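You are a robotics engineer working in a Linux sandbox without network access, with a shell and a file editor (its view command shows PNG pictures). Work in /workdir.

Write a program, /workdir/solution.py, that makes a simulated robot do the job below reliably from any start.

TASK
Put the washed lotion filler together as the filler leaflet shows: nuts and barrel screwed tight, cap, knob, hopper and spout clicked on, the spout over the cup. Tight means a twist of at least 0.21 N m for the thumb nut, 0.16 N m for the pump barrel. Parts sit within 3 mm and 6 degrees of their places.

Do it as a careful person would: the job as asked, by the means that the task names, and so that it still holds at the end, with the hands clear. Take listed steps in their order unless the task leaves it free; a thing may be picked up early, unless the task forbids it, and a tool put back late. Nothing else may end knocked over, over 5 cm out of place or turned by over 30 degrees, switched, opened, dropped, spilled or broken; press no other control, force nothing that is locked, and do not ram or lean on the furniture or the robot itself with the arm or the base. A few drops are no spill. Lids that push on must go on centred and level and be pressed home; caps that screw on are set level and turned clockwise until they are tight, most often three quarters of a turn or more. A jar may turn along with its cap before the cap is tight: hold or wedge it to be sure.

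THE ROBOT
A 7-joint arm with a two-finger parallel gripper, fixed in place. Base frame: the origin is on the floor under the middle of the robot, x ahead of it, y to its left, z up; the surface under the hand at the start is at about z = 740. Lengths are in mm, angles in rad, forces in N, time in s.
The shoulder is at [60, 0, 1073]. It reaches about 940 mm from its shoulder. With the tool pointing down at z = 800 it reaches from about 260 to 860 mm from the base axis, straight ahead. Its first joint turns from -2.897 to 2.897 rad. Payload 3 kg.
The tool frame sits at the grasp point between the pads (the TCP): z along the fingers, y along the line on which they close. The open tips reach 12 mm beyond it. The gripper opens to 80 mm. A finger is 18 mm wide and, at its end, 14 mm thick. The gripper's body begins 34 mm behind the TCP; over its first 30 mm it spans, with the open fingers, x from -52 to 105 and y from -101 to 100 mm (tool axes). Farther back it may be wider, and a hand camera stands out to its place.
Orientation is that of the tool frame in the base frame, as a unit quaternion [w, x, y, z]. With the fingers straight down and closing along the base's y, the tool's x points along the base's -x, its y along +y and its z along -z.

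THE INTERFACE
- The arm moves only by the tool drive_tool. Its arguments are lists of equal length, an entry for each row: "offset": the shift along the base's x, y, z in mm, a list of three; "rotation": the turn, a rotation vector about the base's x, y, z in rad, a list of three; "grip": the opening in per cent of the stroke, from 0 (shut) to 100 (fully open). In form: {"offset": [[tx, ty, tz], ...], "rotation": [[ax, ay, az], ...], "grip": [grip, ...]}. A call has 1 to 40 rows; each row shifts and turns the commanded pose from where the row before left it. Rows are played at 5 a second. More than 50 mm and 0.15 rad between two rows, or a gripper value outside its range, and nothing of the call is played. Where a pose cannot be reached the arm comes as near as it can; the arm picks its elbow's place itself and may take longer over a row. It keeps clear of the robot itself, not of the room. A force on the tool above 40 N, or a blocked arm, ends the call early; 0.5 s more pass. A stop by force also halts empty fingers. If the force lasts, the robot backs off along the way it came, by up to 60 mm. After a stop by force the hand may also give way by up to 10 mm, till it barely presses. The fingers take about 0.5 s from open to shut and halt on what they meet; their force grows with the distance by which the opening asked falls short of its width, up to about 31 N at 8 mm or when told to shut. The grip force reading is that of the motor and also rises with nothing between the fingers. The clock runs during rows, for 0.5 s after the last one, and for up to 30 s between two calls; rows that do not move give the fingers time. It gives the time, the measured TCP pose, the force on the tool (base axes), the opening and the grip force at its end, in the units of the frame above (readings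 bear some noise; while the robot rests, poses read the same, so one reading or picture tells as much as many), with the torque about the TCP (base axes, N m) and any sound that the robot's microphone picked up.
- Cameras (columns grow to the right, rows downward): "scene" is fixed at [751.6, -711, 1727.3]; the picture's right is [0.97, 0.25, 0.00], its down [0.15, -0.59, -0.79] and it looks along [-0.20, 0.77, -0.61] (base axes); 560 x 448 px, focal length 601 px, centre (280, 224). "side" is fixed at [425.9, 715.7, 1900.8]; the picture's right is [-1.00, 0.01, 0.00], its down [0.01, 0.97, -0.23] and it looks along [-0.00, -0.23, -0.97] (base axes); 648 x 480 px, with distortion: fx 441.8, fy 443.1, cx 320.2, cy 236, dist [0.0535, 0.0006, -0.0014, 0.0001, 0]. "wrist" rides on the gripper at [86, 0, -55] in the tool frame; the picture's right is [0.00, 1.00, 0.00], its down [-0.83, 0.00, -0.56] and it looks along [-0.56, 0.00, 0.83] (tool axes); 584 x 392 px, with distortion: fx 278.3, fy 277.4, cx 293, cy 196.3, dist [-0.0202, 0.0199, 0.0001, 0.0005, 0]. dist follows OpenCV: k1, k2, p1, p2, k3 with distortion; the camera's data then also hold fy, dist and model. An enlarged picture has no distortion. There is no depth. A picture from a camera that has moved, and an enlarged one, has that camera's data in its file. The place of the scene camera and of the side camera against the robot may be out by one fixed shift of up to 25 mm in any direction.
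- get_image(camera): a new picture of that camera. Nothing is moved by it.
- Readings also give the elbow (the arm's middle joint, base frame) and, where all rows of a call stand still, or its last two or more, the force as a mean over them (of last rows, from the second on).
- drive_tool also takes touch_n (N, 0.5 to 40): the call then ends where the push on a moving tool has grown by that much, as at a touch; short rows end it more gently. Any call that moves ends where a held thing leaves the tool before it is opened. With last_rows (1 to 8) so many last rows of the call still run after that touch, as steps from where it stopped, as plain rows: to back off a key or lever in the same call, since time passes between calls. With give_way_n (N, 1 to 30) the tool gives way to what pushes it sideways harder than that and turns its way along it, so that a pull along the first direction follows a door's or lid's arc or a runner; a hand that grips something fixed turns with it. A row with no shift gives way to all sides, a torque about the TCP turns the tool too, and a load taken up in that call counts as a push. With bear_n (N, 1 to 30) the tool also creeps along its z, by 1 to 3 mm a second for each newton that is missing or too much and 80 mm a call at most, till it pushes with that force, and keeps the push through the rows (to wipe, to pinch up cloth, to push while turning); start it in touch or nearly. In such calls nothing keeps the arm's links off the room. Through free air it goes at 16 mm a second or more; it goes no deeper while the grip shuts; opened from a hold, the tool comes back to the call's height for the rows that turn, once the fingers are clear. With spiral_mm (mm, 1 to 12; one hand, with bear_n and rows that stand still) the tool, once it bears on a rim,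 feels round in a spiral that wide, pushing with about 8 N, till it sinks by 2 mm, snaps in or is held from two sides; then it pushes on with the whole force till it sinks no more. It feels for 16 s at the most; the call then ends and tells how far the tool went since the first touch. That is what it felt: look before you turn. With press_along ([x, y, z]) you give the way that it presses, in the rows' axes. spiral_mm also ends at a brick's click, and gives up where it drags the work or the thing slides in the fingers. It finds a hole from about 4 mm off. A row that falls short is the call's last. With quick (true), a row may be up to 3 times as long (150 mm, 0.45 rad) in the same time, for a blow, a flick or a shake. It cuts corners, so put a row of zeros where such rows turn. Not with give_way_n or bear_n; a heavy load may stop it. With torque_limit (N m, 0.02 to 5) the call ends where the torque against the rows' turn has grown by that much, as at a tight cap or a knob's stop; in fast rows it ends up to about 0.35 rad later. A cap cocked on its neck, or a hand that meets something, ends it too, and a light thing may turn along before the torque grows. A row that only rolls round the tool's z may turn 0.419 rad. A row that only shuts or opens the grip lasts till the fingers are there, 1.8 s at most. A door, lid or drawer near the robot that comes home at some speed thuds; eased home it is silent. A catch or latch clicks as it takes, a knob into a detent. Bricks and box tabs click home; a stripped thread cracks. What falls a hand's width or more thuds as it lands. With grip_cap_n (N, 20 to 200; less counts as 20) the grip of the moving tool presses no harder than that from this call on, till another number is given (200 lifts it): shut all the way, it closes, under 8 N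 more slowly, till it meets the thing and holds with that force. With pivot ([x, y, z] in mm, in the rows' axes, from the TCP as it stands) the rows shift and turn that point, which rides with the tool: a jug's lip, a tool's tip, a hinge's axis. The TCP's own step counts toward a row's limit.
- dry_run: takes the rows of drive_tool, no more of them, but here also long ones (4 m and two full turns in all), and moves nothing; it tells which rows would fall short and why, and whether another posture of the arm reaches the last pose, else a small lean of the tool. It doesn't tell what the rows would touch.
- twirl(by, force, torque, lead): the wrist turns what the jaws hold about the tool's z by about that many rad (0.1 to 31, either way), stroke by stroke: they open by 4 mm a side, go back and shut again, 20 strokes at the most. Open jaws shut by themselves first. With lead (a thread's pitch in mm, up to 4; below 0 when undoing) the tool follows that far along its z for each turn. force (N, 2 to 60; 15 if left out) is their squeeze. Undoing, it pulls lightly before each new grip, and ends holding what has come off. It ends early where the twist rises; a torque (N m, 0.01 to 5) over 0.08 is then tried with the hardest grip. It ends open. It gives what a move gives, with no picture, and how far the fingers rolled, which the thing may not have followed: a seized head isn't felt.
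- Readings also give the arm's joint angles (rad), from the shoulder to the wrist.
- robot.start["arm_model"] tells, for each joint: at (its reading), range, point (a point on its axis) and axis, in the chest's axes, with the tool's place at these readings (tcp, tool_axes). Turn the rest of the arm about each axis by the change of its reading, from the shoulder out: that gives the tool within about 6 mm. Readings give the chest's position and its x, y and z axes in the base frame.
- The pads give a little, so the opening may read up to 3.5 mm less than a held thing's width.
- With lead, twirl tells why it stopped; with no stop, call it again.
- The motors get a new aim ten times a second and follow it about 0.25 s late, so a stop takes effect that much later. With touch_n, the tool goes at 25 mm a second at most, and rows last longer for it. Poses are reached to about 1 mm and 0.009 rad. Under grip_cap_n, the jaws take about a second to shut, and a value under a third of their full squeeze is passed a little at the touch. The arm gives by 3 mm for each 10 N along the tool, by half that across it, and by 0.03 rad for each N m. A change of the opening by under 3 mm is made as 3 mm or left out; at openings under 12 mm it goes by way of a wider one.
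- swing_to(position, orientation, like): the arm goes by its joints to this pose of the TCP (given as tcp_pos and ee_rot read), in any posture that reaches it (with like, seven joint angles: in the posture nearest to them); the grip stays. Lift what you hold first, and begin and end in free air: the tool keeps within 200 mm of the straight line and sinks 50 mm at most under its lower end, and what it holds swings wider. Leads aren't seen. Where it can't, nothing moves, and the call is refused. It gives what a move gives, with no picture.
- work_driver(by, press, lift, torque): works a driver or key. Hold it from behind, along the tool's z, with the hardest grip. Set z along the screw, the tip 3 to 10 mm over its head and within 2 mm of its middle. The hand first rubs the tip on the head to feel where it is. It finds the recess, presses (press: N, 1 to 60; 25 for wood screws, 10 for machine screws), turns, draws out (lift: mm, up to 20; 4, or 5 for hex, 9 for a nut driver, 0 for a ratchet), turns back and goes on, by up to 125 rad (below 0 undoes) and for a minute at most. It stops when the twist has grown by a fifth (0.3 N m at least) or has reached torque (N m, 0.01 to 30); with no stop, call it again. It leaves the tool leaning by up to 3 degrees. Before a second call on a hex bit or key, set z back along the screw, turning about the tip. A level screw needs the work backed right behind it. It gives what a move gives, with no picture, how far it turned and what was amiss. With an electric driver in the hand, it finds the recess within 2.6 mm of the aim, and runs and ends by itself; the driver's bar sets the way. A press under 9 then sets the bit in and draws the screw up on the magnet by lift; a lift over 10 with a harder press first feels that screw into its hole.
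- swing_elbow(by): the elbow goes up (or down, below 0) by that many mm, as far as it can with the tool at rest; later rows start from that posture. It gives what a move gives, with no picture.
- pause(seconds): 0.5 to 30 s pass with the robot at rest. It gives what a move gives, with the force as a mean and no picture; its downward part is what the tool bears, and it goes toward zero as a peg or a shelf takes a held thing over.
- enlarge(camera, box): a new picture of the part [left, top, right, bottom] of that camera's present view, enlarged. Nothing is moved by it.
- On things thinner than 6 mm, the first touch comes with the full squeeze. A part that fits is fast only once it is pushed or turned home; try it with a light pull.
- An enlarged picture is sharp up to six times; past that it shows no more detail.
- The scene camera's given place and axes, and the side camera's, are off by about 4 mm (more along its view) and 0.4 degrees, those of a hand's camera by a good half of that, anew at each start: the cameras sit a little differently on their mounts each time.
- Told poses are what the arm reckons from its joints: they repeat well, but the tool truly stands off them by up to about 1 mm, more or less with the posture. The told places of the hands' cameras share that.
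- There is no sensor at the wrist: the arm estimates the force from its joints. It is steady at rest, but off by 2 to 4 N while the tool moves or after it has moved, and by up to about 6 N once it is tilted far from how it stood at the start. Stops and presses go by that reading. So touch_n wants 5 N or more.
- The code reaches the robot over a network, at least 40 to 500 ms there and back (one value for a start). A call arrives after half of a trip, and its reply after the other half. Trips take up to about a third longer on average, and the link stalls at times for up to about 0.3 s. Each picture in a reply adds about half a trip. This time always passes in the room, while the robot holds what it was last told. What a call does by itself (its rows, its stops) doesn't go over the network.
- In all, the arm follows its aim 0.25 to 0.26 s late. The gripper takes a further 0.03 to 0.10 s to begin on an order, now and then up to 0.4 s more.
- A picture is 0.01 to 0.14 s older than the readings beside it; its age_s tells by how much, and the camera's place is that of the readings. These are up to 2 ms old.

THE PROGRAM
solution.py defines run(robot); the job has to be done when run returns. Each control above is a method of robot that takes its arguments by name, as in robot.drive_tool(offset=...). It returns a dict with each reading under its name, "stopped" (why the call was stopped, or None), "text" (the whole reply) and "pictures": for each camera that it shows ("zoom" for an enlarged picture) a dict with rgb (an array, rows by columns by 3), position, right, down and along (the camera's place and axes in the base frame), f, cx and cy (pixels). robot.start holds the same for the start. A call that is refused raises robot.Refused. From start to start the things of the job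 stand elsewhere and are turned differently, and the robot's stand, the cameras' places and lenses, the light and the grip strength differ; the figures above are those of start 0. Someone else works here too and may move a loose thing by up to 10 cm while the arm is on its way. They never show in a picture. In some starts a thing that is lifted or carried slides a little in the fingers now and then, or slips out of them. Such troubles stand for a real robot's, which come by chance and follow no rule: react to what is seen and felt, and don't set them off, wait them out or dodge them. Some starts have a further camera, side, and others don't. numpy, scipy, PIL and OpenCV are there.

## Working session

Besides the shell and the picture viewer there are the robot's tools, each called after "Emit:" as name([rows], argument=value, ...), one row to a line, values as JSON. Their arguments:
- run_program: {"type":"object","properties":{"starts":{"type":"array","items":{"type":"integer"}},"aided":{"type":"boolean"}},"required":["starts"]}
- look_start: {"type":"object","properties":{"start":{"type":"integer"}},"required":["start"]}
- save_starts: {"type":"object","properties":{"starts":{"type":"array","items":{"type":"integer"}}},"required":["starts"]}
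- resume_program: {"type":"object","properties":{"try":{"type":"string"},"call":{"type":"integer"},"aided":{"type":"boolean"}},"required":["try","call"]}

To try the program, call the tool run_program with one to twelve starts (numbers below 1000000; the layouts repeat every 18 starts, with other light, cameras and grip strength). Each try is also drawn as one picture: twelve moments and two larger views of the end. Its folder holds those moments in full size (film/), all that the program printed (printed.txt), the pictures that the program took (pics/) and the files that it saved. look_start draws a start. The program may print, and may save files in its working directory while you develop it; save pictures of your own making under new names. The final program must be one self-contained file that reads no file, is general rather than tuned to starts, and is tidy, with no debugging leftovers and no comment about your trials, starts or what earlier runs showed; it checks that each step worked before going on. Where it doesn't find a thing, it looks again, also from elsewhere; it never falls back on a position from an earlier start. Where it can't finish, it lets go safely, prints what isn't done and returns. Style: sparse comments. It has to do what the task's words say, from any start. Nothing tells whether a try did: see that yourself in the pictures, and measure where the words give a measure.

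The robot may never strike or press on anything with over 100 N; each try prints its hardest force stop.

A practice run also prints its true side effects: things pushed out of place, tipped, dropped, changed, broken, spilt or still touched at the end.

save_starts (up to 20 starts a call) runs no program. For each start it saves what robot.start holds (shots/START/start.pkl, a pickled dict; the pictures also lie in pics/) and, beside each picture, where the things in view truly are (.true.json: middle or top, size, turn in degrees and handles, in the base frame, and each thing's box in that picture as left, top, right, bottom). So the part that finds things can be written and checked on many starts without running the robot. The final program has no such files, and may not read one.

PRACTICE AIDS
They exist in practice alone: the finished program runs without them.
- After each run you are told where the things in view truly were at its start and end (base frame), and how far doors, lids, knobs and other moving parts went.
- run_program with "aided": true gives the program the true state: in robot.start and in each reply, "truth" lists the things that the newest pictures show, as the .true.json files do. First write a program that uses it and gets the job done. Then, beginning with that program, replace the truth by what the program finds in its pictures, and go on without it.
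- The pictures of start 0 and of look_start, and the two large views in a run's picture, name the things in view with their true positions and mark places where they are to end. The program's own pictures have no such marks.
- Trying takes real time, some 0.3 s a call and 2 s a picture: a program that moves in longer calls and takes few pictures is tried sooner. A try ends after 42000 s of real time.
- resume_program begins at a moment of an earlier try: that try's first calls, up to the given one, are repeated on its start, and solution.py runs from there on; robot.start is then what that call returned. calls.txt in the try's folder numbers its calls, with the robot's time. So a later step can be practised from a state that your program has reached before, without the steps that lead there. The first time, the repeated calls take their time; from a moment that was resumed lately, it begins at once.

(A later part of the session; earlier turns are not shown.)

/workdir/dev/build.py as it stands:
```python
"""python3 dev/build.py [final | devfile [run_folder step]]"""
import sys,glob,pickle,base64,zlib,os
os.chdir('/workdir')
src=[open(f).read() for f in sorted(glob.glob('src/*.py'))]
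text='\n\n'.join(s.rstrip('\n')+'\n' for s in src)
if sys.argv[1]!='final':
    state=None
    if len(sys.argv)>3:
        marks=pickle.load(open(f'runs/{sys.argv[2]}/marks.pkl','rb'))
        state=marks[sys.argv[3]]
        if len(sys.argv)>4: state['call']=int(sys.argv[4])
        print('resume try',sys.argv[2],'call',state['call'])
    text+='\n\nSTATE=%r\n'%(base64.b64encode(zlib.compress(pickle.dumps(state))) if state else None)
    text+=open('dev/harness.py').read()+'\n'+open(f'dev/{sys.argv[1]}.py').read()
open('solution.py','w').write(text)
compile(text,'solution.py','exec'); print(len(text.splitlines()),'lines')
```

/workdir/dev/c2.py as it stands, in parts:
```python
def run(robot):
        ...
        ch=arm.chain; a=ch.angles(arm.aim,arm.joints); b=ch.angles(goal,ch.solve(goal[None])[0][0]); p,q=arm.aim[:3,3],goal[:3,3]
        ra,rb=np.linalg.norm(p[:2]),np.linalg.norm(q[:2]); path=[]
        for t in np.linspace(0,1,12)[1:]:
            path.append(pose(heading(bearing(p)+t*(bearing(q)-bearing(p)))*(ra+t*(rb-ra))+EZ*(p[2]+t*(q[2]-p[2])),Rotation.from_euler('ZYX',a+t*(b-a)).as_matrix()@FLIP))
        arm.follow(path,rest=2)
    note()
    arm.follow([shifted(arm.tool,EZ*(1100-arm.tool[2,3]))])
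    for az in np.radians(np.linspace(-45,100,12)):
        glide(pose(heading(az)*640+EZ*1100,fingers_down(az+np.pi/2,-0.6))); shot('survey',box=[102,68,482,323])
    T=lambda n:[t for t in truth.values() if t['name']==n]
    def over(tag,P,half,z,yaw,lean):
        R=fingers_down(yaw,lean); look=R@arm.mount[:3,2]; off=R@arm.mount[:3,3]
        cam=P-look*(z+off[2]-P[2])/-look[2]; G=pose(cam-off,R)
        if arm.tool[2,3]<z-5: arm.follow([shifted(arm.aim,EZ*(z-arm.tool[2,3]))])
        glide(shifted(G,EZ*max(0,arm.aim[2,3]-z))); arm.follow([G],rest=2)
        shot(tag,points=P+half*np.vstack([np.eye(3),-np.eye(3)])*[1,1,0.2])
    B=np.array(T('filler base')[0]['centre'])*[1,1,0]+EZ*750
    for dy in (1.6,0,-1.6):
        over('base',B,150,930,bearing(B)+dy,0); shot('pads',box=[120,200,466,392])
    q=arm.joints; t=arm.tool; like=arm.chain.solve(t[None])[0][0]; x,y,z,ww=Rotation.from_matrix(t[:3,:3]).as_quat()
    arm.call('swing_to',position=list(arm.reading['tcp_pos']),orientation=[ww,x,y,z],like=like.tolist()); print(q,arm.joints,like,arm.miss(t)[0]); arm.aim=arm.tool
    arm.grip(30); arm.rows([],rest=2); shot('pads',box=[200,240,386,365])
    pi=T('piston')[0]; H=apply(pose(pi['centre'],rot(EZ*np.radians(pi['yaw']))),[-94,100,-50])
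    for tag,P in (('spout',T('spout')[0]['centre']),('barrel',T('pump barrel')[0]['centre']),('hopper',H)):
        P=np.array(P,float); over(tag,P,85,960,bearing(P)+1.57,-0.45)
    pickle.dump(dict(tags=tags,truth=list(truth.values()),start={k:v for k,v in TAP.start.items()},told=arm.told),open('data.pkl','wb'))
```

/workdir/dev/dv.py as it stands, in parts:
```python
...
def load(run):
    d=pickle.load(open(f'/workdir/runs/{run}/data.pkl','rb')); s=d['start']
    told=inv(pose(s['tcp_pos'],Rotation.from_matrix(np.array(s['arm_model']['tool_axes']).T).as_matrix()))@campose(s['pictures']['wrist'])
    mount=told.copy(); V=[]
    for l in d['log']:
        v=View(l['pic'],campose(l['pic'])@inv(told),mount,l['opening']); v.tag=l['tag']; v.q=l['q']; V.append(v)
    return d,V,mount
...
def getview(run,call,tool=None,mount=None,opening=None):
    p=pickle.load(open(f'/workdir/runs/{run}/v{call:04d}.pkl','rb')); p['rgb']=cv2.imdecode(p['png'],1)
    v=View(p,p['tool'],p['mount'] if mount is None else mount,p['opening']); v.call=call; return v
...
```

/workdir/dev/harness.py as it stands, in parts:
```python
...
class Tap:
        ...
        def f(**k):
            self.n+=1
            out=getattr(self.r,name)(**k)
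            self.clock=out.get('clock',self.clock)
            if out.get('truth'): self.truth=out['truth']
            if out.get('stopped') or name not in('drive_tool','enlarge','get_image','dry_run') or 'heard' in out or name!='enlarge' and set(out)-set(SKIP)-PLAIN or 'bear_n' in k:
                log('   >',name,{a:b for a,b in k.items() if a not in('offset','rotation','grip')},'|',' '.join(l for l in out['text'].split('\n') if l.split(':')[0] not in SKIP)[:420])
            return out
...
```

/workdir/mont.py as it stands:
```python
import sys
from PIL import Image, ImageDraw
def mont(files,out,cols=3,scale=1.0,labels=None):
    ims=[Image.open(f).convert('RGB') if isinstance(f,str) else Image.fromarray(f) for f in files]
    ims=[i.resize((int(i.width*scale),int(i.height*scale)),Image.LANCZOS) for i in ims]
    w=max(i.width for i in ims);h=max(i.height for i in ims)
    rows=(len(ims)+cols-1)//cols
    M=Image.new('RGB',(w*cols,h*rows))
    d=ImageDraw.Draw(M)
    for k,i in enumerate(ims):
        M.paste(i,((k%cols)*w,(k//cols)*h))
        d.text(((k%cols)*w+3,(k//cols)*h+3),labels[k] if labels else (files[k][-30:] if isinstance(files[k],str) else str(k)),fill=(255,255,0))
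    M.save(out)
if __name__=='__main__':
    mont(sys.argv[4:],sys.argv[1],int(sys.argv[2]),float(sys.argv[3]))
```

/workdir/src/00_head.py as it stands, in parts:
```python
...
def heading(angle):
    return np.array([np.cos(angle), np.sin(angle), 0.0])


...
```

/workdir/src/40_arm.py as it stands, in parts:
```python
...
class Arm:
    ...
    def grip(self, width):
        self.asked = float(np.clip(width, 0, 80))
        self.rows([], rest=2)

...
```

Emit:
run_program(starts=[19,27], aided=true)

```text
start 19: the program ran to its end; ended at 67 s after 51 calls; force stops 0; side effects: none; picture: runs/022_start19/film.png
truly, at the start (base frame, mm): filler base middle [340.0, 535.0, 777.0], turned -162.0 degrees; valve block middle [198.0, 810.0, 759.0], turned -54.0 degrees; check valve middle [-16.0, 746.0, 759.0], turned -96.0 degrees; check valve middle [-8.0, 701.0, 759.0], turned -54.0 degrees; gasket middle [72.0, 718.0, 755.0], turned -54.0 degrees; port cover middle [111.0, 787.0, 766.0], turned 117.0 degrees; piston middle [538.0, 329.0, 812.0], turned -45.0 degrees; dose collar middle [537.0, 243.0, 753.0], turned -168.0 degrees; drip cup middle [401.0, 303.0, 756.0], turned 138.0 degrees; hopper lid middle [448.0, 375.0, 760.0], turned 155.0 degrees; thumb nut middle [32.0, 646.0, 753.0], turned -54.0 degrees; thumb nut middle [87.0, 573.0, 753.0], turned -107.0 degrees; pump barrel middle [571.0, 379.0, 764.0], turned 53.0 degrees; barrel cap middle [460.0, 251.0, 754.0], turned -45.0 degrees; plunger knob middle [603.0, 325.0, 758.0], turned 132.0 degrees; spout middle [643.0, 288.0, 754.0], turned -145.0 degrees
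truly, at the end (base frame, mm): filler base middle [340.0, 535.0, 777.0], turned -162.0 degrees; valve block middle [198.0, 810.0, 759.0], turned -54.0 degrees; check valve middle [-16.0, 746.0, 759.0], turned -96.0 degrees; check valve middle [-8.0, 701.0, 759.0], turned -54.0 degrees; gasket middle [72.0, 718.0, 755.0], turned -54.0 degrees; port cover middle [111.0, 787.0, 766.0], turned 117.0 degrees; piston middle [538.0, 329.0, 812.0], turned -45.0 degrees; dose collar middle [537.0, 243.0, 753.0], turned -168.0 degrees; drip cup middle [401.0, 303.0, 756.0], turned 138.0 degrees; hopper lid middle [448.0, 375.0, 760.0], turned 155.0 degrees; thumb nut middle [32.0, 646.0, 753.0], turned -54.0 degrees; thumb nut middle [87.0, 573.0, 753.0], turned -107.0 degrees; pump barrel middle [571.0, 379.0, 764.0], turned 53.0 degrees; barrel cap middle [460.0, 251.0, 754.0], turned -45.0 degrees; plunger knob middle [603.0, 325.0, 758.0], turned 132.0 degrees; spout middle [643.0, 288.0, 754.0], turned -145.0 degrees
[38 51s]    > swing_to {'position': [277.4, 578.3, 929.9], 'orientation': [np.float64(-0.0019988839348965576), np.float64(0.29183705449489733), np.float64(0.9564659628480028), np.float64(0.0)], 'like': [1.2100768656512186, 0.3733410078425853, 0.0006069823923789683, 1.9439148796829908, 0.0052496590109148015, 0.8246660673191604, 1.7994668547914274]} | ft_force: [0.6, 0.3, 1.5] ft_torque: [-0.05, 0.09, 0.13] opening: 80.0
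[ 1.28  0.37 -0.07  1.95  0.04  0.82  1.77] [ 1.22  0.37 -0.01  1.94  0.01  0.82  1.79] [1.21 0.37 0.   1.94 0.01 0.82 1.8 ] [0. 0. 0.]

start 27: the program ran to its end; ended at 66 s after 51 calls; force stops 0; side effects: none; picture: runs/022_start27/film.png
truly, at the start (base frame, mm): filler base middle [381.0, 485.0, 777.0], turned -135.0 degrees; valve block middle [243.0, 850.0, 759.0], turned -42.0 degrees; check valve middle [19.0, 752.0, 759.0], turned 72.0 degrees; check valve middle [65.0, 701.0, 759.0], turned -42.0 degrees; gasket middle [139.0, 734.0, 755.0], turned -42.0 degrees; port cover middle [191.0, 792.0, 766.0], turned -42.0 degrees; piston middle [604.0, 339.0, 812.0], turned -44.0 degrees; dose collar middle [631.0, 268.0, 753.0], turned 35.0 degrees; drip cup middle [461.0, 324.0, 756.0], turned -44.0 degrees; hopper lid middle [559.0, 390.0, 760.0], turned -11.0 degrees; thumb nut middle [116.0, 656.0, 753.0], turned -42.0 degrees; thumb nut middle [322.0, 648.0, 748.0], turned 22.0 degrees; pump barrel middle [692.0, 361.0, 764.0], turned 46.0 degrees; barrel cap middle [527.0, 260.0, 754.0], turned -44.0 degrees; plunger knob middle [607.0, 177.0, 758.0], turned -24.0 degrees; spout middle [676.0, 300.0, 754.0], turned 137.0 degrees
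truly, at the end (base frame, mm): filler base middle [381.0, 485.0, 777.0], turned -135.0 degrees; valve block middle [243.0, 850.0, 759.0], turned -42.0 degrees; check valve middle [19.0, 752.0, 759.0], turned 72.0 degrees; check valve middle [65.0, 701.0, 759.0], turned -42.0 degrees; gasket middle [139.0, 734.0, 755.0], turned -42.0 degrees; port cover middle [191.0, 792.0, 766.0], turned -42.0 degrees; piston middle [604.0, 339.0, 812.0], turned -44.0 degrees; dose collar middle [631.0, 268.0, 753.0], turned 35.0 degrees; drip cup middle [461.0, 324.0, 756.0], turned -44.0 degrees; hopper lid middle [559.0, 390.0, 760.0], turned -11.0 degrees; thumb nut middle [116.0, 656.0, 753.0], turned -42.0 degrees; thumb nut middle [322.0, 648.0, 748.0], turned 22.0 degrees; pump barrel middle [692.0, 361.0, 764.0], turned 46.0 degrees; barrel cap middle [527.0, 260.0, 754.0], turned -44.0 degrees; plunger knob middle [607.0, 177.0, 758.0], turned -24.0 degrees; spout middle [676.0, 300.0, 754.0], turned 137.0 degrees
[38 50s]    > swing_to {'position': [324.4, 530.7, 929.5], 'orientation': [np.float64(0.0009997980611854015), np.float64(0.3389315427418511), np.float64(0.9408099755754626), np.float64(-0.0009997980611854015)], 'like': [1.1097185722871457, 0.3084332576785538, -0.0003078883113966373, 2.0449115586241087, -0.0030339539077765968, 0.7900120367521407, 1.8029356705497122]} | ft_force: [-0.2, -0.4, 0.0] ft_torque: [0.09, 0.0, -0.15] opening: 79.9
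[ 1.29  0.31 -0.19  2.04  0.08  0.79  1.75] [ 1.1   0.31  0.01  2.04 -0.01  0.79  1.8 ] [ 1.11  0.31 -0.    2.04 -0.    0.79  1.8 ] [-0.5  0.   0.3]
```

```bash
cd /workdir; cat >> dev/dv.py <<'E'
def load2(run):
    d=pickle.load(open(f'/workdir/runs/{run}/data.pkl','rb')); mount=d['told'].copy()
    return d,{k:[getview(run,c,mount=mount) for c in v] for k,v in d['tags'].items()},mount
E
ls runs | tail -3; cat > /tmp/t.py <<'E'
exec(open('/workdir/dev/dv.py').read())
d,V,m=load2(sys.argv[1])
mont([v.rgb for v in V['survey'][3:]+V['base'][:1]+V['spout']+V['hopper']],'/tmp/f.png',3,0.8)
E
python3 /tmp/t.py 022_start27
```

```text
021_start0
022_start19
022_start27
```

View /tmp/f.png

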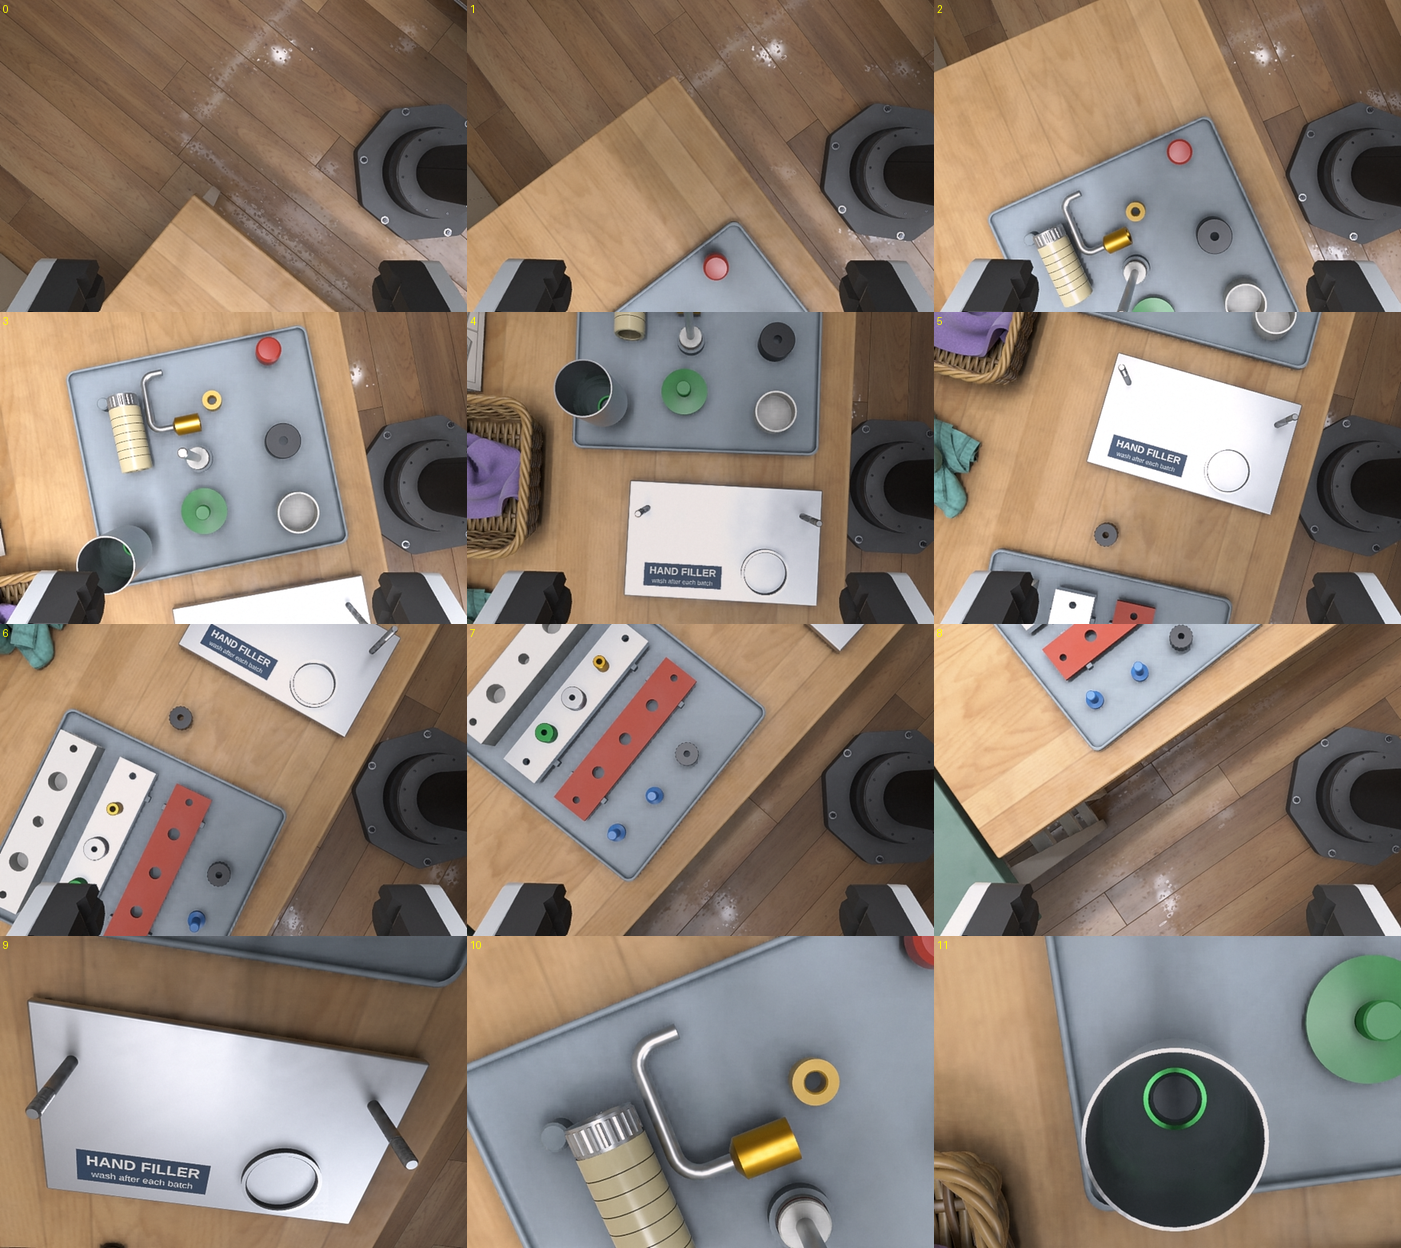

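```bash
cd /workdir
python3 - <<'E'
s=open('/workdir/dev/c2.py').read()
a=s.index("    q=arm.joints; t=arm.tool; like"); b=s.index("    arm.grip(30)")
s=s[:a]+s[b:]
s=s.replace("heading(az)*640","heading(az)*660")
open('/workdir/dev/c2.py','w').write(s)
E
python3 dev/build.py c2
```

```text
977 lines
```

Emit:
run_program(starts=[18,20,21,23,24,26,30,31,33,35], aided=true)

```text
start 18: the program ran to its end; ended at 64 s after 50 calls; force stops 0; side effects: none; picture: runs/023_start18/film.png
truly, at the start (base frame, mm): filler base middle [361.0, 452.0, 777.0], turned -46.0 degrees; valve block middle [213.0, 739.0, 759.0], turned -45.0 degrees; check valve middle [-35.0, 633.0, 759.0], turned 179.0 degrees; check valve middle [46.0, 601.0, 759.0], turned 134.0 degrees; gasket middle [103.0, 629.0, 755.0], turned -45.0 degrees; port cover middle [158.0, 684.0, 766.0], turned -45.0 degrees; piston middle [576.0, 221.0, 812.0], turned -45.0 degrees; dose collar middle [602.0, 112.0, 753.0], turned -135.0 degrees; drip cup middle [415.0, 220.0, 756.0], turned -117.0 degrees; hopper lid middle [501.0, 309.0, 760.0], turned -5.0 degrees; thumb nut middle [74.0, 553.0, 753.0], turned -45.0 degrees; thumb nut middle [213.0, 385.0, 748.0], turned -146.0 degrees; pump barrel middle [647.0, 292.0, 792.0], turned -45.0 degrees; barrel cap middle [498.0, 143.0, 754.0], turned -45.0 degrees; plunger knob middle [534.0, 97.0, 758.0], turned 118.0 degrees; spout middle [657.0, 210.0, 754.0], turned 82.0 degrees
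truly, at the end (base frame, mm): filler base middle [361.0, 452.0, 777.0], turned -46.0 degrees; valve block middle [213.0, 739.0, 759.0], turned -45.0 degrees; check valve middle [-35.0, 633.0, 759.0], turned 179.0 degrees; check valve middle [46.0, 601.0, 759.0], turned 134.0 degrees; gasket middle [103.0, 629.0, 755.0], turned -45.0 degrees; port cover middle [158.0, 684.0, 766.0], turned -45.0 degrees; piston middle [576.0, 221.0, 812.0], turned -45.0 degrees; dose collar middle [602.0, 112.0, 753.0], turned -135.0 degrees; drip cup middle [415.0, 220.0, 756.0], turned -117.0 degrees; hopper lid middle [501.0, 309.0, 760.0], turned -5.0 degrees; thumb nut middle [74.0, 553.0, 753.0], turned -45.0 degrees; thumb nut middle [213.0, 385.0, 748.0], turned -146.0 degrees; pump barrel middle [647.0, 292.0, 792.0], turned -45.0 degrees; barrel cap middle [498.0, 143.0, 754.0], turned -45.0 degrees; plunger knob middle [534.0, 97.0, 758.0], turned 118.0 degrees; spout middle [657.0, 210.0, 754.0], turned 82.0 degrees

start 20: the program ran to its end; ended at 77 s after 50 calls; force stops 0; side effects: none; picture: runs/023_start20/film.png
truly, at the start (base frame, mm): filler base middle [336.0, 392.0, 777.0], turned -47.0 degrees; valve block middle [257.0, 763.0, 759.0], turned -45.0 degrees; check valve middle [-6.0, 670.0, 759.0], turned -50.0 degrees; check valve middle [90.0, 626.0, 759.0], turned 47.0 degrees; gasket middle [146.0, 653.0, 755.0], turned -45.0 degrees; port cover middle [202.0, 708.0, 766.0], turned -45.0 degrees; piston middle [609.0, 258.0, 812.0], turned -45.0 degrees; dose collar middle [631.0, 185.0, 753.0], turned 137.0 degrees; drip cup middle [452.0, 252.0, 756.0], turned -71.0 degrees; hopper lid middle [540.0, 320.0,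 760.0], turned -45.0 degrees; thumb nut middle [129.0, 554.0, 753.0], turned -164.0 degrees; thumb nut middle [207.0, 492.0, 751.0], turned 56.0 degrees; pump barrel middle [672.0, 334.0, 764.0], turned 67.0 degrees; barrel cap middle [543.0, 148.0, 754.0], turned 76.0 degrees; plunger knob middle [620.0, 127.0, 758.0], turned -168.0 degrees; spout middle [708.0, 283.0, 754.0], turned -179.0 degrees
truly, at the end (base frame, mm): filler base middle [336.0, 392.0, 777.0], turned -47.0 degrees; valve block middle [257.0, 763.0, 759.0], turned -45.0 degrees; check valve middle [-6.0, 670.0, 759.0], turned -50.0 degrees; check valve middle [90.0, 626.0, 759.0], turned 47.0 degrees; gasket middle [146.0, 653.0, 755.0], turned -45.0 degrees; port cover middle [202.0, 708.0, 766.0], turned -45.0 degrees; piston middle [609.0, 258.0, 812.0], turned -45.0 degrees; dose collar middle [631.0, 185.0, 753.0], turned 137.0 degrees; drip cup middle [452.0, 252.0, 756.0], turned -71.0 degrees; hopper lid middle [540.0, 320.0, 760.0], turned -45.0 degrees; thumb nut middle [129.0, 554.0, 753.0], turned -164.0 degrees; thumb nut middle [207.0, 492.0, 751.0], turned 56.0 degrees; pump barrel middle [672.0, 334.0, 764.0], turned 67.0 degrees; barrel cap middle [543.0, 148.0, 754.0], turned 76.0 degrees; plunger knob middle [620.0, 127.0, 758.0], turned -168.0 degrees; spout middle [708.0, 283.0, 754.0], turned -179.0 degrees

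start 21: the program ran to its end; ended at 70 s after 50 calls; force stops 0; side effects: none; picture: runs/023_start21/film.png
truly, at the start (base frame, mm): filler base middle [405.0, 477.0, 777.0], turned -43.0 degrees; valve block middle [232.0, 771.0, 759.0], turned -45.0 degrees; check valve middle [9.0, 682.0, 759.0], turned 59.0 degrees; check valve middle [45.0, 633.0, 759.0], turned -45.0 degrees; gasket middle [122.0, 661.0, 755.0], turned -45.0 degrees; port cover middle [174.0, 732.0, 766.0], turned 137.0 degrees; piston middle [609.0, 258.0, 812.0], turned -45.0 degrees; dose collar middle [666.0, 165.0, 753.0], turned 88.0 degrees; drip cup middle [455.0, 251.0, 756.0], turned 57.0 degrees; hopper lid middle [540.0, 344.0, 760.0], turned 137.0 degrees; thumb nut middle [91.0, 611.0, 753.0], turned 120.0 degrees; thumb nut middle [250.0, 426.0, 748.0], turned -25.0 degrees; pump barrel middle [696.0, 281.0, 764.0], turned 47.0 degrees; barrel cap middle [531.0, 180.0, 754.0], turned -45.0 degrees; plunger knob middle [623.0, 135.0, 758.0], turned 25.0 degrees; spout middle [750.0, 225.0, 752.0], turned -151.0 degrees
truly, at the end (base frame, mm): filler base middle [405.0, 477.0, 777.0], turned -43.0 degrees; valve block middle [232.0, 771.0, 759.0], turned -45.0 degrees; check valve middle [9.0, 682.0, 759.0], turned 59.0 degrees; check valve middle [45.0, 633.0, 759.0], turned -45.0 degrees; gasket middle [122.0, 661.0, 755.0], turned -45.0 degrees; port cover middle [174.0, 732.0, 766.0], turned 137.0 degrees; piston middle [609.0, 258.0, 812.0], turned -45.0 degrees; dose collar middle [666.0, 165.0, 753.0], turned 88.0 degrees; drip cup middle [455.0, 251.0, 756.0], turned 57.0 degrees; hopper lid middle [540.0, 344.0, 760.0], turned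 137.0 degrees; thumb nut middle [91.0, 611.0, 753.0], turned 120.0 degrees; thumb nut middle [250.0, 426.0, 748.0], turned -25.0 degrees; pump barrel middle [696.0, 281.0, 764.0], turned 47.0 degrees; barrel cap middle [531.0, 180.0, 754.0], turned -45.0 degrees; plunger knob middle [623.0, 135.0, 758.0], turned 25.0 degrees; spout middle [750.0, 225.0, 752.0], turned -151.0 degrees

start 23: the program ran to its end; ended at 75 s after 50 calls; force stops 0; side effects: none; picture: runs/023_start23/film.png
truly, at the start (base frame, mm): filler base middle [567.0, 162.0, 777.0], turned -95.0 degrees; valve block middle [669.0, 482.0, 759.0], turned -85.0 degrees; check valve middle [436.0, 553.0, 759.0], turned -100.0 degrees; check valve middle [437.0, 498.0, 759.0], turned -85.0 degrees; gasket middle [514.0, 470.0, 755.0], turned -85.0 degrees; port cover middle [591.0, 476.0, 766.0], turned -85.0 degrees; piston middle [563.0, -148.0, 812.0], turned -90.0 degrees; dose collar middle [579.0, -202.0, 753.0], turned 3.0 degrees; drip cup middle [453.0, -56.0, 756.0], turned -90.0 degrees; hopper lid middle [535.0, -36.0, 760.0], turned -50.0 degrees; thumb nut middle [443.0, 430.0, 753.0], turned -85.0 degrees; thumb nut middle [430.0, 216.0, 748.0], turned 104.0 degrees; pump barrel middle [666.0, -177.0, 764.0], turned -160.0 degrees; barrel cap middle [453.0, -198.0, 754.0], turned 52.0 degrees; plunger knob middle [523.0, -230.0, 758.0], turned -1.0 degrees; spout middle [660.0, -294.0, 755.0], turned -107.0 degrees
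truly, at the end (base frame, mm): filler base middle [567.0, 162.0, 777.0], turned -95.0 degrees; valve block middle [669.0, 482.0, 759.0], turned -85.0 degrees; check valve middle [436.0, 553.0, 759.0], turned -100.0 degrees; check valve middle [437.0, 498.0, 759.0], turned -85.0 degrees; gasket middle [514.0, 470.0, 755.0], turned -85.0 degrees; port cover middle [591.0, 476.0, 766.0], turned -85.0 degrees; piston middle [563.0, -148.0, 812.0], turned -90.0 degrees; dose collar middle [579.0, -202.0, 753.0], turned 3.0 degrees; drip cup middle [453.0, -56.0, 756.0], turned -90.0 degrees; hopper lid middle [535.0, -36.0, 760.0], turned -50.0 degrees; thumb nut middle [443.0, 430.0, 753.0], turned -85.0 degrees; thumb nut middle [430.0, 216.0, 748.0], turned 104.0 degrees; pump barrel middle [666.0, -177.0, 764.0], turned -160.0 degrees; barrel cap middle [453.0, -198.0, 754.0], turned 52.0 degrees; plunger knob middle [523.0, -230.0, 758.0], turned -1.0 degrees; spout middle [660.0, -294.0, 755.0], turned -107.0 degrees

start 24: the program ran to its end; ended at 79 s after 50 calls; force stops 0; side effects: none; picture: runs/023_start24/film.png
truly, at the start (base frame, mm): filler base middle [511.0, 204.0, 777.0], turned 37.0 degrees; valve block middle [678.0, 540.0, 759.0], turned -83.0 degrees; check valve middle [440.0, 586.0, 759.0], turned -179.0 degrees; check valve middle [425.0, 530.0, 759.0], turned 165.0 degrees; gasket middle [523.0, 522.0, 755.0], turned -83.0 degrees; port cover middle [601.0, 531.0, 766.0], turned -83.0 degrees; piston middle [563.0, -98.0, 812.0], turned -90.0 degrees; dose collar middle [586.0, -215.0, 753.0], turned 38.0 degrees; drip cup middle [453.0, -6.0, 756.0], turned -90.0 degrees; hopper lid middle [558.0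, -6.0, 760.0], turned -90.0 degrees; thumb nut middle [454.0, 479.0, 753.0], turned -83.0 degrees; thumb nut middle [470.0, 390.0, 753.0], turned 103.0 degrees; pump barrel middle [641.0, -89.0, 764.0], turned 36.0 degrees; barrel cap middle [453.0, -98.0, 754.0], turned -90.0 degrees; plunger knob middle [456.0, -229.0, 758.0], turned -91.0 degrees; spout middle [627.0, -161.0, 754.0], turned -180.0 degrees
truly, at the end (base frame, mm): filler base middle [511.0, 204.0, 777.0], turned 37.0 degrees; valve block middle [678.0, 540.0, 759.0], turned -83.0 degrees; check valve middle [440.0, 586.0, 759.0], turned -179.0 degrees; check valve middle [425.0, 530.0, 759.0], turned 165.0 degrees; gasket middle [523.0, 522.0, 755.0], turned -83.0 degrees; port cover middle [601.0, 531.0, 766.0], turned -83.0 degrees; piston middle [563.0, -98.0, 812.0], turned -90.0 degrees; dose collar middle [586.0, -215.0, 753.0], turned 38.0 degrees; drip cup middle [453.0, -6.0, 756.0], turned -90.0 degrees; hopper lid middle [558.0, -6.0, 760.0], turned -90.0 degrees; thumb nut middle [454.0, 479.0, 753.0], turned -83.0 degrees; thumb nut middle [470.0, 390.0, 753.0], turned 103.0 degrees; pump barrel middle [641.0, -89.0, 764.0], turned 36.0 degrees; barrel cap middle [453.0, -98.0, 754.0], turned -90.0 degrees; plunger knob middle [456.0, -229.0, 758.0], turned -91.0 degrees; spout middle [627.0, -161.0, 754.0], turned -180.0 degrees

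start 26: the program ran to its end; ended at 74 s after 50 calls; force stops 0; side effects: none; picture: runs/023_start26/film.png
truly, at the start (base frame, mm): filler base middle [325.0, 470.0, 777.0], turned 65.0 degrees; valve block middle [237.0, 801.0, 759.0], turned -49.0 degrees; check valve middle [-2.0, 725.0, 759.0], turned -49.0 degrees; check valve middle [17.0, 667.0, 759.0], turned 25.0 degrees; gasket middle [120.0, 699.0, 755.0], turned -49.0 degrees; port cover middle [179.0, 750.0, 766.0], turned -49.0 degrees; piston middle [573.0, 293.0, 812.0], turned -45.0 degrees; dose collar middle [601.0, 158.0, 753.0], turned 119.0 degrees; drip cup middle [440.0, 262.0, 756.0], turned 45.0 degrees; hopper lid middle [518.0, 371.0, 760.0], turned 42.0 degrees; thumb nut middle [70.0, 640.0, 753.0], turned 107.0 degrees; thumb nut middle [255.0, 609.0, 751.0], turned -172.0 degrees; pump barrel middle [626.0, 351.0, 764.0], turned 86.0 degrees; barrel cap middle [496.0, 216.0, 754.0], turned -45.0 degrees; plunger knob middle [539.0, 174.0, 758.0], turned 45.0 degrees; spout middle [653.0, 265.0, 754.0], turned 27.0 degrees
truly, at the end (base frame, mm): filler base middle [325.0, 470.0, 777.0], turned 65.0 degrees; valve block middle [237.0, 801.0, 759.0], turned -49.0 degrees; check valve middle [-2.0, 725.0, 759.0], turned -49.0 degrees; check valve middle [17.0, 667.0, 759.0], turned 25.0 degrees; gasket middle [120.0, 699.0, 755.0], turned -49.0 degrees; port cover middle [179.0, 750.0, 766.0], turned -49.0 degrees; piston middle [573.0, 293.0, 812.0], turned -45.0 degrees; dose collar middle [601.0, 158.0, 753.0], turned 119.0 degrees; drip cup middle [440.0, 262.0, 756.0], turned 45.0 degrees; hopper lid middle [518.0, 371.0, 760.0], turned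 42.0 degrees; thumb nut middle [70.0, 640.0, 753.0], turned 107.0 degrees; thumb nut middle [255.0, 609.0, 751.0], turned -172.0 degrees; pump barrel middle [626.0, 351.0, 764.0], turned 86.0 degrees; barrel cap middle [496.0, 216.0, 754.0], turned -45.0 degrees; plunger knob middle [539.0, 174.0, 758.0], turned 45.0 degrees; spout middle [653.0, 265.0, 754.0], turned 27.0 degrees

start 30: the program ran to its end; ended at 67 s after 50 calls; force stops 0; side effects: none; picture: runs/023_start30/film.png
truly, at the start (base frame, mm): filler base middle [297.0, 454.0, 777.0], turned -44.0 degrees; valve block middle [210.0, 777.0, 759.0], turned -48.0 degrees; check valve middle [-28.0, 699.0, 759.0], turned -48.0 degrees; check valve middle [-3.0, 646.0, 759.0], turned 122.0 degrees; gasket middle [93.0, 673.0, 755.0], turned -48.0 degrees; port cover middle [152.0, 725.0, 766.0], turned -48.0 degrees; piston middle [556.0, 251.0, 812.0], turned -45.0 degrees; dose collar middle [628.0, 161.0, 753.0], turned 176.0 degrees; drip cup middle [425.0, 208.0, 756.0], turned 46.0 degrees; hopper lid middle [486.0, 275.0, 760.0], turned 50.0 degrees; thumb nut middle [31.0, 596.0, 753.0], turned 112.0 degrees; thumb nut middle [86.0, 522.0, 754.0], turned -152.0 degrees; pump barrel middle [592.0, 301.0, 764.0], turned -173.0 degrees; barrel cap middle [479.0, 173.0, 754.0], turned -45.0 degrees; plunger knob middle [559.0, 168.0, 758.0], turned 172.0 degrees; spout middle [671.0, 234.0, 778.0], turned -45.0 degrees
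truly, at the end (base frame, mm): filler base middle [297.0, 454.0, 777.0], turned -44.0 degrees; valve block middle [210.0, 777.0, 759.0], turned -48.0 degrees; check valve middle [-28.0, 699.0, 759.0], turned -48.0 degrees; check valve middle [-3.0, 646.0, 759.0], turned 122.0 degrees; gasket middle [93.0, 673.0, 755.0], turned -48.0 degrees; port cover middle [152.0, 725.0, 766.0], turned -48.0 degrees; piston middle [556.0, 251.0, 812.0], turned -45.0 degrees; dose collar middle [628.0, 161.0, 753.0], turned 176.0 degrees; drip cup middle [425.0, 208.0, 756.0], turned 46.0 degrees; hopper lid middle [486.0, 275.0, 760.0], turned 50.0 degrees; thumb nut middle [31.0, 596.0, 753.0], turned 112.0 degrees; thumb nut middle [86.0, 522.0, 754.0], turned -152.0 degrees; pump barrel middle [592.0, 301.0, 764.0], turned -173.0 degrees; barrel cap middle [479.0, 173.0, 754.0], turned -45.0 degrees; plunger knob middle [559.0, 168.0, 758.0], turned 172.0 degrees; spout middle [671.0, 234.0, 778.0], turned -45.0 degrees

start 31: the program crashed; ended at 0 s after 1 calls; force stops 0; side effects: none; picture: runs/023_start31/film.png
truly, at the start (base frame, mm): filler base middle [402.0, 551.0, 777.0], turned 133.0 degrees; valve block middle [207.0, 776.0, 759.0], turned -44.0 degrees; check valve middle [-12.0, 680.0, 759.0], turned -124.0 degrees; check valve middle [22.0, 635.0, 759.0], turned -44.0 degrees; gasket middle [98.0, 664.0, 755.0], turned -44.0 degrees; port cover middle [107.0, 767.0, 765.0], turned -46.0 degrees; piston middle [573.0, 293.0, 812.0], turned -45.0 degrees; dose collar middle [548.0, 144.0, 753.0], turned 28.0 degrees; drip cup middle [431.0, 281.0, 756.0], turned -45.0 degrees; hopper lid middle [505.0, 355.0, 760.0], turned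 -45.0 degrees; thumb nut middle [71.0, 587.0, 753.0], turned -44.0 degrees; thumb nut middle [208.0, 553.0, 751.0], turned -102.0 degrees; pump barrel middle [593.0, 345.0, 764.0], turned 40.0 degrees; barrel cap middle [496.0, 216.0, 754.0], turned -45.0 degrees; plunger knob middle [696.0, 260.0, 758.0], turned 91.0 degrees; spout middle [659.0, 308.0, 754.0], turned -134.0 degrees
truly, at the end (base frame, mm): filler base middle [402.0, 551.0, 777.0], turned 133.0 degrees; valve block middle [207.0, 776.0, 759.0], turned -44.0 degrees; check valve middle [-12.0, 680.0, 759.0], turned -124.0 degrees; check valve middle [22.0, 635.0, 759.0], turned -44.0 degrees; gasket middle [98.0, 664.0, 755.0], turned -44.0 degrees; port cover middle [107.0, 767.0, 765.0], turned -46.0 degrees; piston middle [573.0, 293.0, 812.0], turned -45.0 degrees; dose collar middle [548.0, 144.0, 753.0], turned 28.0 degrees; drip cup middle [431.0, 281.0, 756.0], turned -45.0 degrees; hopper lid middle [505.0, 355.0, 760.0], turned -45.0 degrees; thumb nut middle [71.0, 587.0, 753.0], turned -44.0 degrees; thumb nut middle [208.0, 553.0, 751.0], turned -102.0 degrees; pump barrel middle [593.0, 345.0, 764.0], turned 40.0 degrees; barrel cap middle [496.0, 216.0, 754.0], turned -45.0 degrees; plunger knob middle [696.0, 260.0, 758.0], turned 91.0 degrees; spout middle [659.0, 308.0, 754.0], turned -134.0 degrees
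Traceback (most recent call last):
  File "solution.py", line 587, in call
    self.reading = getattr(self.robot, name)(**arguments)
                   ~~~~~~~~~~~~~~~~~~~~~~~~~^^^^^^^^^^^^^
  File "solution.py", line 897, in f
    out=getattr(self.r,name)(**k)
Refused: 100.12499999999999 is not a number from 0 to 100

During handling of the above exception, another exception occurred:

Traceback (most recent call last):
  File "solution.py", line 960, in run
    arm.follow([shifted(arm.tool,EZ*(1100-arm.tool[2,3]))])
    ~~~~~~~~~~^^^^^^^^^^^^^^^^^^^^^^^^^^^^^^^^^^^^^^^^^^^^^
  File "solution.py", line 631, in follow
    return self.rows(np.diff(places, axis=0), rotvec(axes[1:] @ axes[:-1].swapaxes(1, 2)), rest, **options)
           ~~~~~~~~~^^^^^^^^^^^^^^^^^^^^^^^^^^^^^^^^^^^^^^^^^^^^^^^^^^^^^^^^^^^^^^^^^^^^^^^^^^^^^^^^^^^^^^^
  File "solution.py", line 599, in rows
    stopped = self.call("drive_tool", offset=offset, rotation=rotation, grip=[self.asked / 0.8] * len(offset), **options)
  File "solution.py", line 589, in call
    raise Failed(f"the robot refused {name}: {why}")
<run_path>.Failed: the robot refused drive_tool: 100.12499999999999 is not a number from 0 to 100

start 33: the program ran to its end; ended at 69 s after 50 calls; force stops 0; side effects: none; picture: runs/023_start33/film.png
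truly, at the start (base frame, mm): filler base middle [472.0, 67.0, 777.0], turned -178.0 degrees; valve block middle [621.0, 378.0, 759.0], turned -87.0 degrees; check valve middle [382.0, 442.0, 759.0], turned 148.0 degrees; check valve middle [361.0, 394.0, 759.0], turned 54.0 degrees; gasket middle [466.0, 371.0, 755.0], turned -87.0 degrees; port cover middle [544.0, 375.0, 766.0], turned -87.0 degrees; piston middle [513.0, -248.0, 812.0], turned -90.0 degrees; dose collar middle [507.0, -304.0, 753.0], turned 15.0 degrees; drip cup middle [403.0, -156.0, 756.0], turned -90.0 degrees; hopper lid middle [508.0, -156.0, 760.0], turned -90.0 degrees; thumb nut middle [384.0, 323.0, 753.0], turned -148.0 degrees; thumb nut middle [431.0, 193.0, 748.0], turned -106.0 degrees; pump barrel middle [618.0, -259.0, 764.0], turned 139.0 degrees; barrel cap middle [395.0, -235.0, 754.0], turned -50.0 degrees; plunger knob middle [385.0, -352.0, 758.0], turned 109.0 degrees; spout middle [573.0, -349.0, 754.0], turned 123.0 degrees
truly, at the end (base frame, mm): filler base middle [472.0, 67.0, 777.0], turned -178.0 degrees; valve block middle [621.0, 378.0, 759.0], turned -87.0 degrees; check valve middle [382.0, 442.0, 759.0], turned 148.0 degrees; check valve middle [361.0, 394.0, 759.0], turned 54.0 degrees; gasket middle [466.0, 371.0, 755.0], turned -87.0 degrees; port cover middle [544.0, 375.0, 766.0], turned -87.0 degrees; piston middle [513.0, -248.0, 812.0], turned -90.0 degrees; dose collar middle [507.0, -304.0, 753.0], turned 15.0 degrees; drip cup middle [403.0, -156.0, 756.0], turned -90.0 degrees; hopper lid middle [508.0, -156.0, 760.0], turned -90.0 degrees; thumb nut middle [384.0, 323.0, 753.0], turned -148.0 degrees; thumb nut middle [431.0, 193.0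, 748.0], turned -106.0 degrees; pump barrel middle [618.0, -259.0, 764.0], turned 139.0 degrees; barrel cap middle [395.0, -235.0, 754.0], turned -50.0 degrees; plunger knob middle [385.0, -352.0, 758.0], turned 109.0 degrees; spout middle [573.0, -349.0, 754.0], turned 123.0 degrees

start 35: the program crashed; ended at 0 s after 1 calls; force stops 0; side effects: none; picture: runs/023_start35/film.png
truly, at the start (base frame, mm): filler base middle [306.0, 524.0, 777.0], turned -132.0 degrees; valve block middle [240.0, 812.0, 759.0], turned -57.0 degrees; check valve middle [-28.0, 768.0, 759.0], turned -23.0 degrees; check valve middle [28.0, 716.0, 759.0], turned -57.0 degrees; gasket middle [109.0, 728.0, 755.0], turned -57.0 degrees; port cover middle [174.0, 770.0, 766.0], turned -57.0 degrees; piston middle [538.0, 329.0, 812.0], turned -45.0 degrees; dose collar middle [564.0, 223.0, 753.0], turned -33.0 degrees; drip cup middle [395.0, 316.0, 756.0], turned -45.0 degrees; hopper lid middle [458.0, 371.0, 760.0], turned 127.0 degrees; thumb nut middle [65.0, 659.0, 753.0], turned -57.0 degrees; thumb nut middle [67.0, 606.0, 753.0], turned 31.0 degrees; pump barrel middle [615.0, 372.0, 764.0], turned -143.0 degrees; barrel cap middle [473.0, 238.0, 754.0], turned 24.0 degrees; plunger knob middle [525.0, 186.0, 758.0], turned -45.0 degrees; spout middle [687.0, 283.0, 752.0], turned -144.0 degrees
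truly, at the end (base frame, mm): filler base middle [306.0, 524.0, 777.0], turned -132.0 degrees; valve block middle [240.0, 812.0, 759.0], turned -57.0 degrees; check valve middle [-28.0, 768.0, 759.0], turned -23.0 degrees; check valve middle [28.0, 716.0, 759.0], turned -57.0 degrees; gasket middle [109.0, 728.0, 755.0], turned -57.0 degrees; port cover middle [174.0, 770.0, 766.0], turned -57.0 degrees; piston middle [538.0, 329.0, 812.0], turned -45.0 degrees; dose collar middle [564.0, 223.0, 753.0], turned -33.0 degrees; drip cup middle [395.0, 316.0, 756.0], turned -45.0 degrees; hopper lid middle [458.0, 371.0, 760.0], turned 127.0 degrees; thumb nut middle [65.0, 659.0, 753.0], turned -57.0 degrees; thumb nut middle [67.0, 606.0, 753.0], turned 31.0 degrees; pump barrel middle [615.0, 372.0, 764.0], turned -143.0 degrees; barrel cap middle [473.0, 238.0, 754.0], turned 24.0 degrees; plunger knob middle [525.0, 186.0, 758.0], turned -45.0 degrees; spout middle [687.0, 283.0, 752.0], turned -144.0 degrees
Traceback (most recent call last):
  File "solution.py", line 587, in call
    self.reading = getattr(self.robot, name)(**arguments)
                   ~~~~~~~~~~~~~~~~~~~~~~~~~^^^^^^^^^^^^^
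  File "solution.py", line 897, in f
    out=getattr(self.r,name)(**k)
Refused: 100.12499999999999 is not a number from 0 to 100

During handling of the above exception, another exception occurred:

Traceback (most recent call last):
  File "solution.py", line 960, in run
    arm.follow([shifted(arm.tool,EZ*(1100-arm.tool[2,3]))])
    ~~~~~~~~~~^^^^^^^^^^^^^^^^^^^^^^^^^^^^^^^^^^^^^^^^^^^^^
  File "solution.py", line 631, in follow
    return self.rows(np.diff(places, axis=0), rotvec(axes[1:] @ axes[:-1].swapaxes(1, 2)), rest, **options)
           ~~~~~~~~~^^^^^^^^^^^^^^^^^^^^^^^^^^^^^^^^^^^^^^^^^^^^^^^^^^^^^^^^^^^^^^^^^^^^^^^^^^^^^^^^^^^^^^^
  File "solution.py", line 599, in rows
    stopped = self.call("drive_tool", offset=offset, rotation=rotation, grip=[self.asked / 0.8] * len(offset), **options)
  File "solution.py", line 589, in call
    raise Failed(f"the robot refused {name}: {why}")
<run_path>.Failed: the robot refused drive_tool: 100.12499999999999 is not a number from 0 to 100
```

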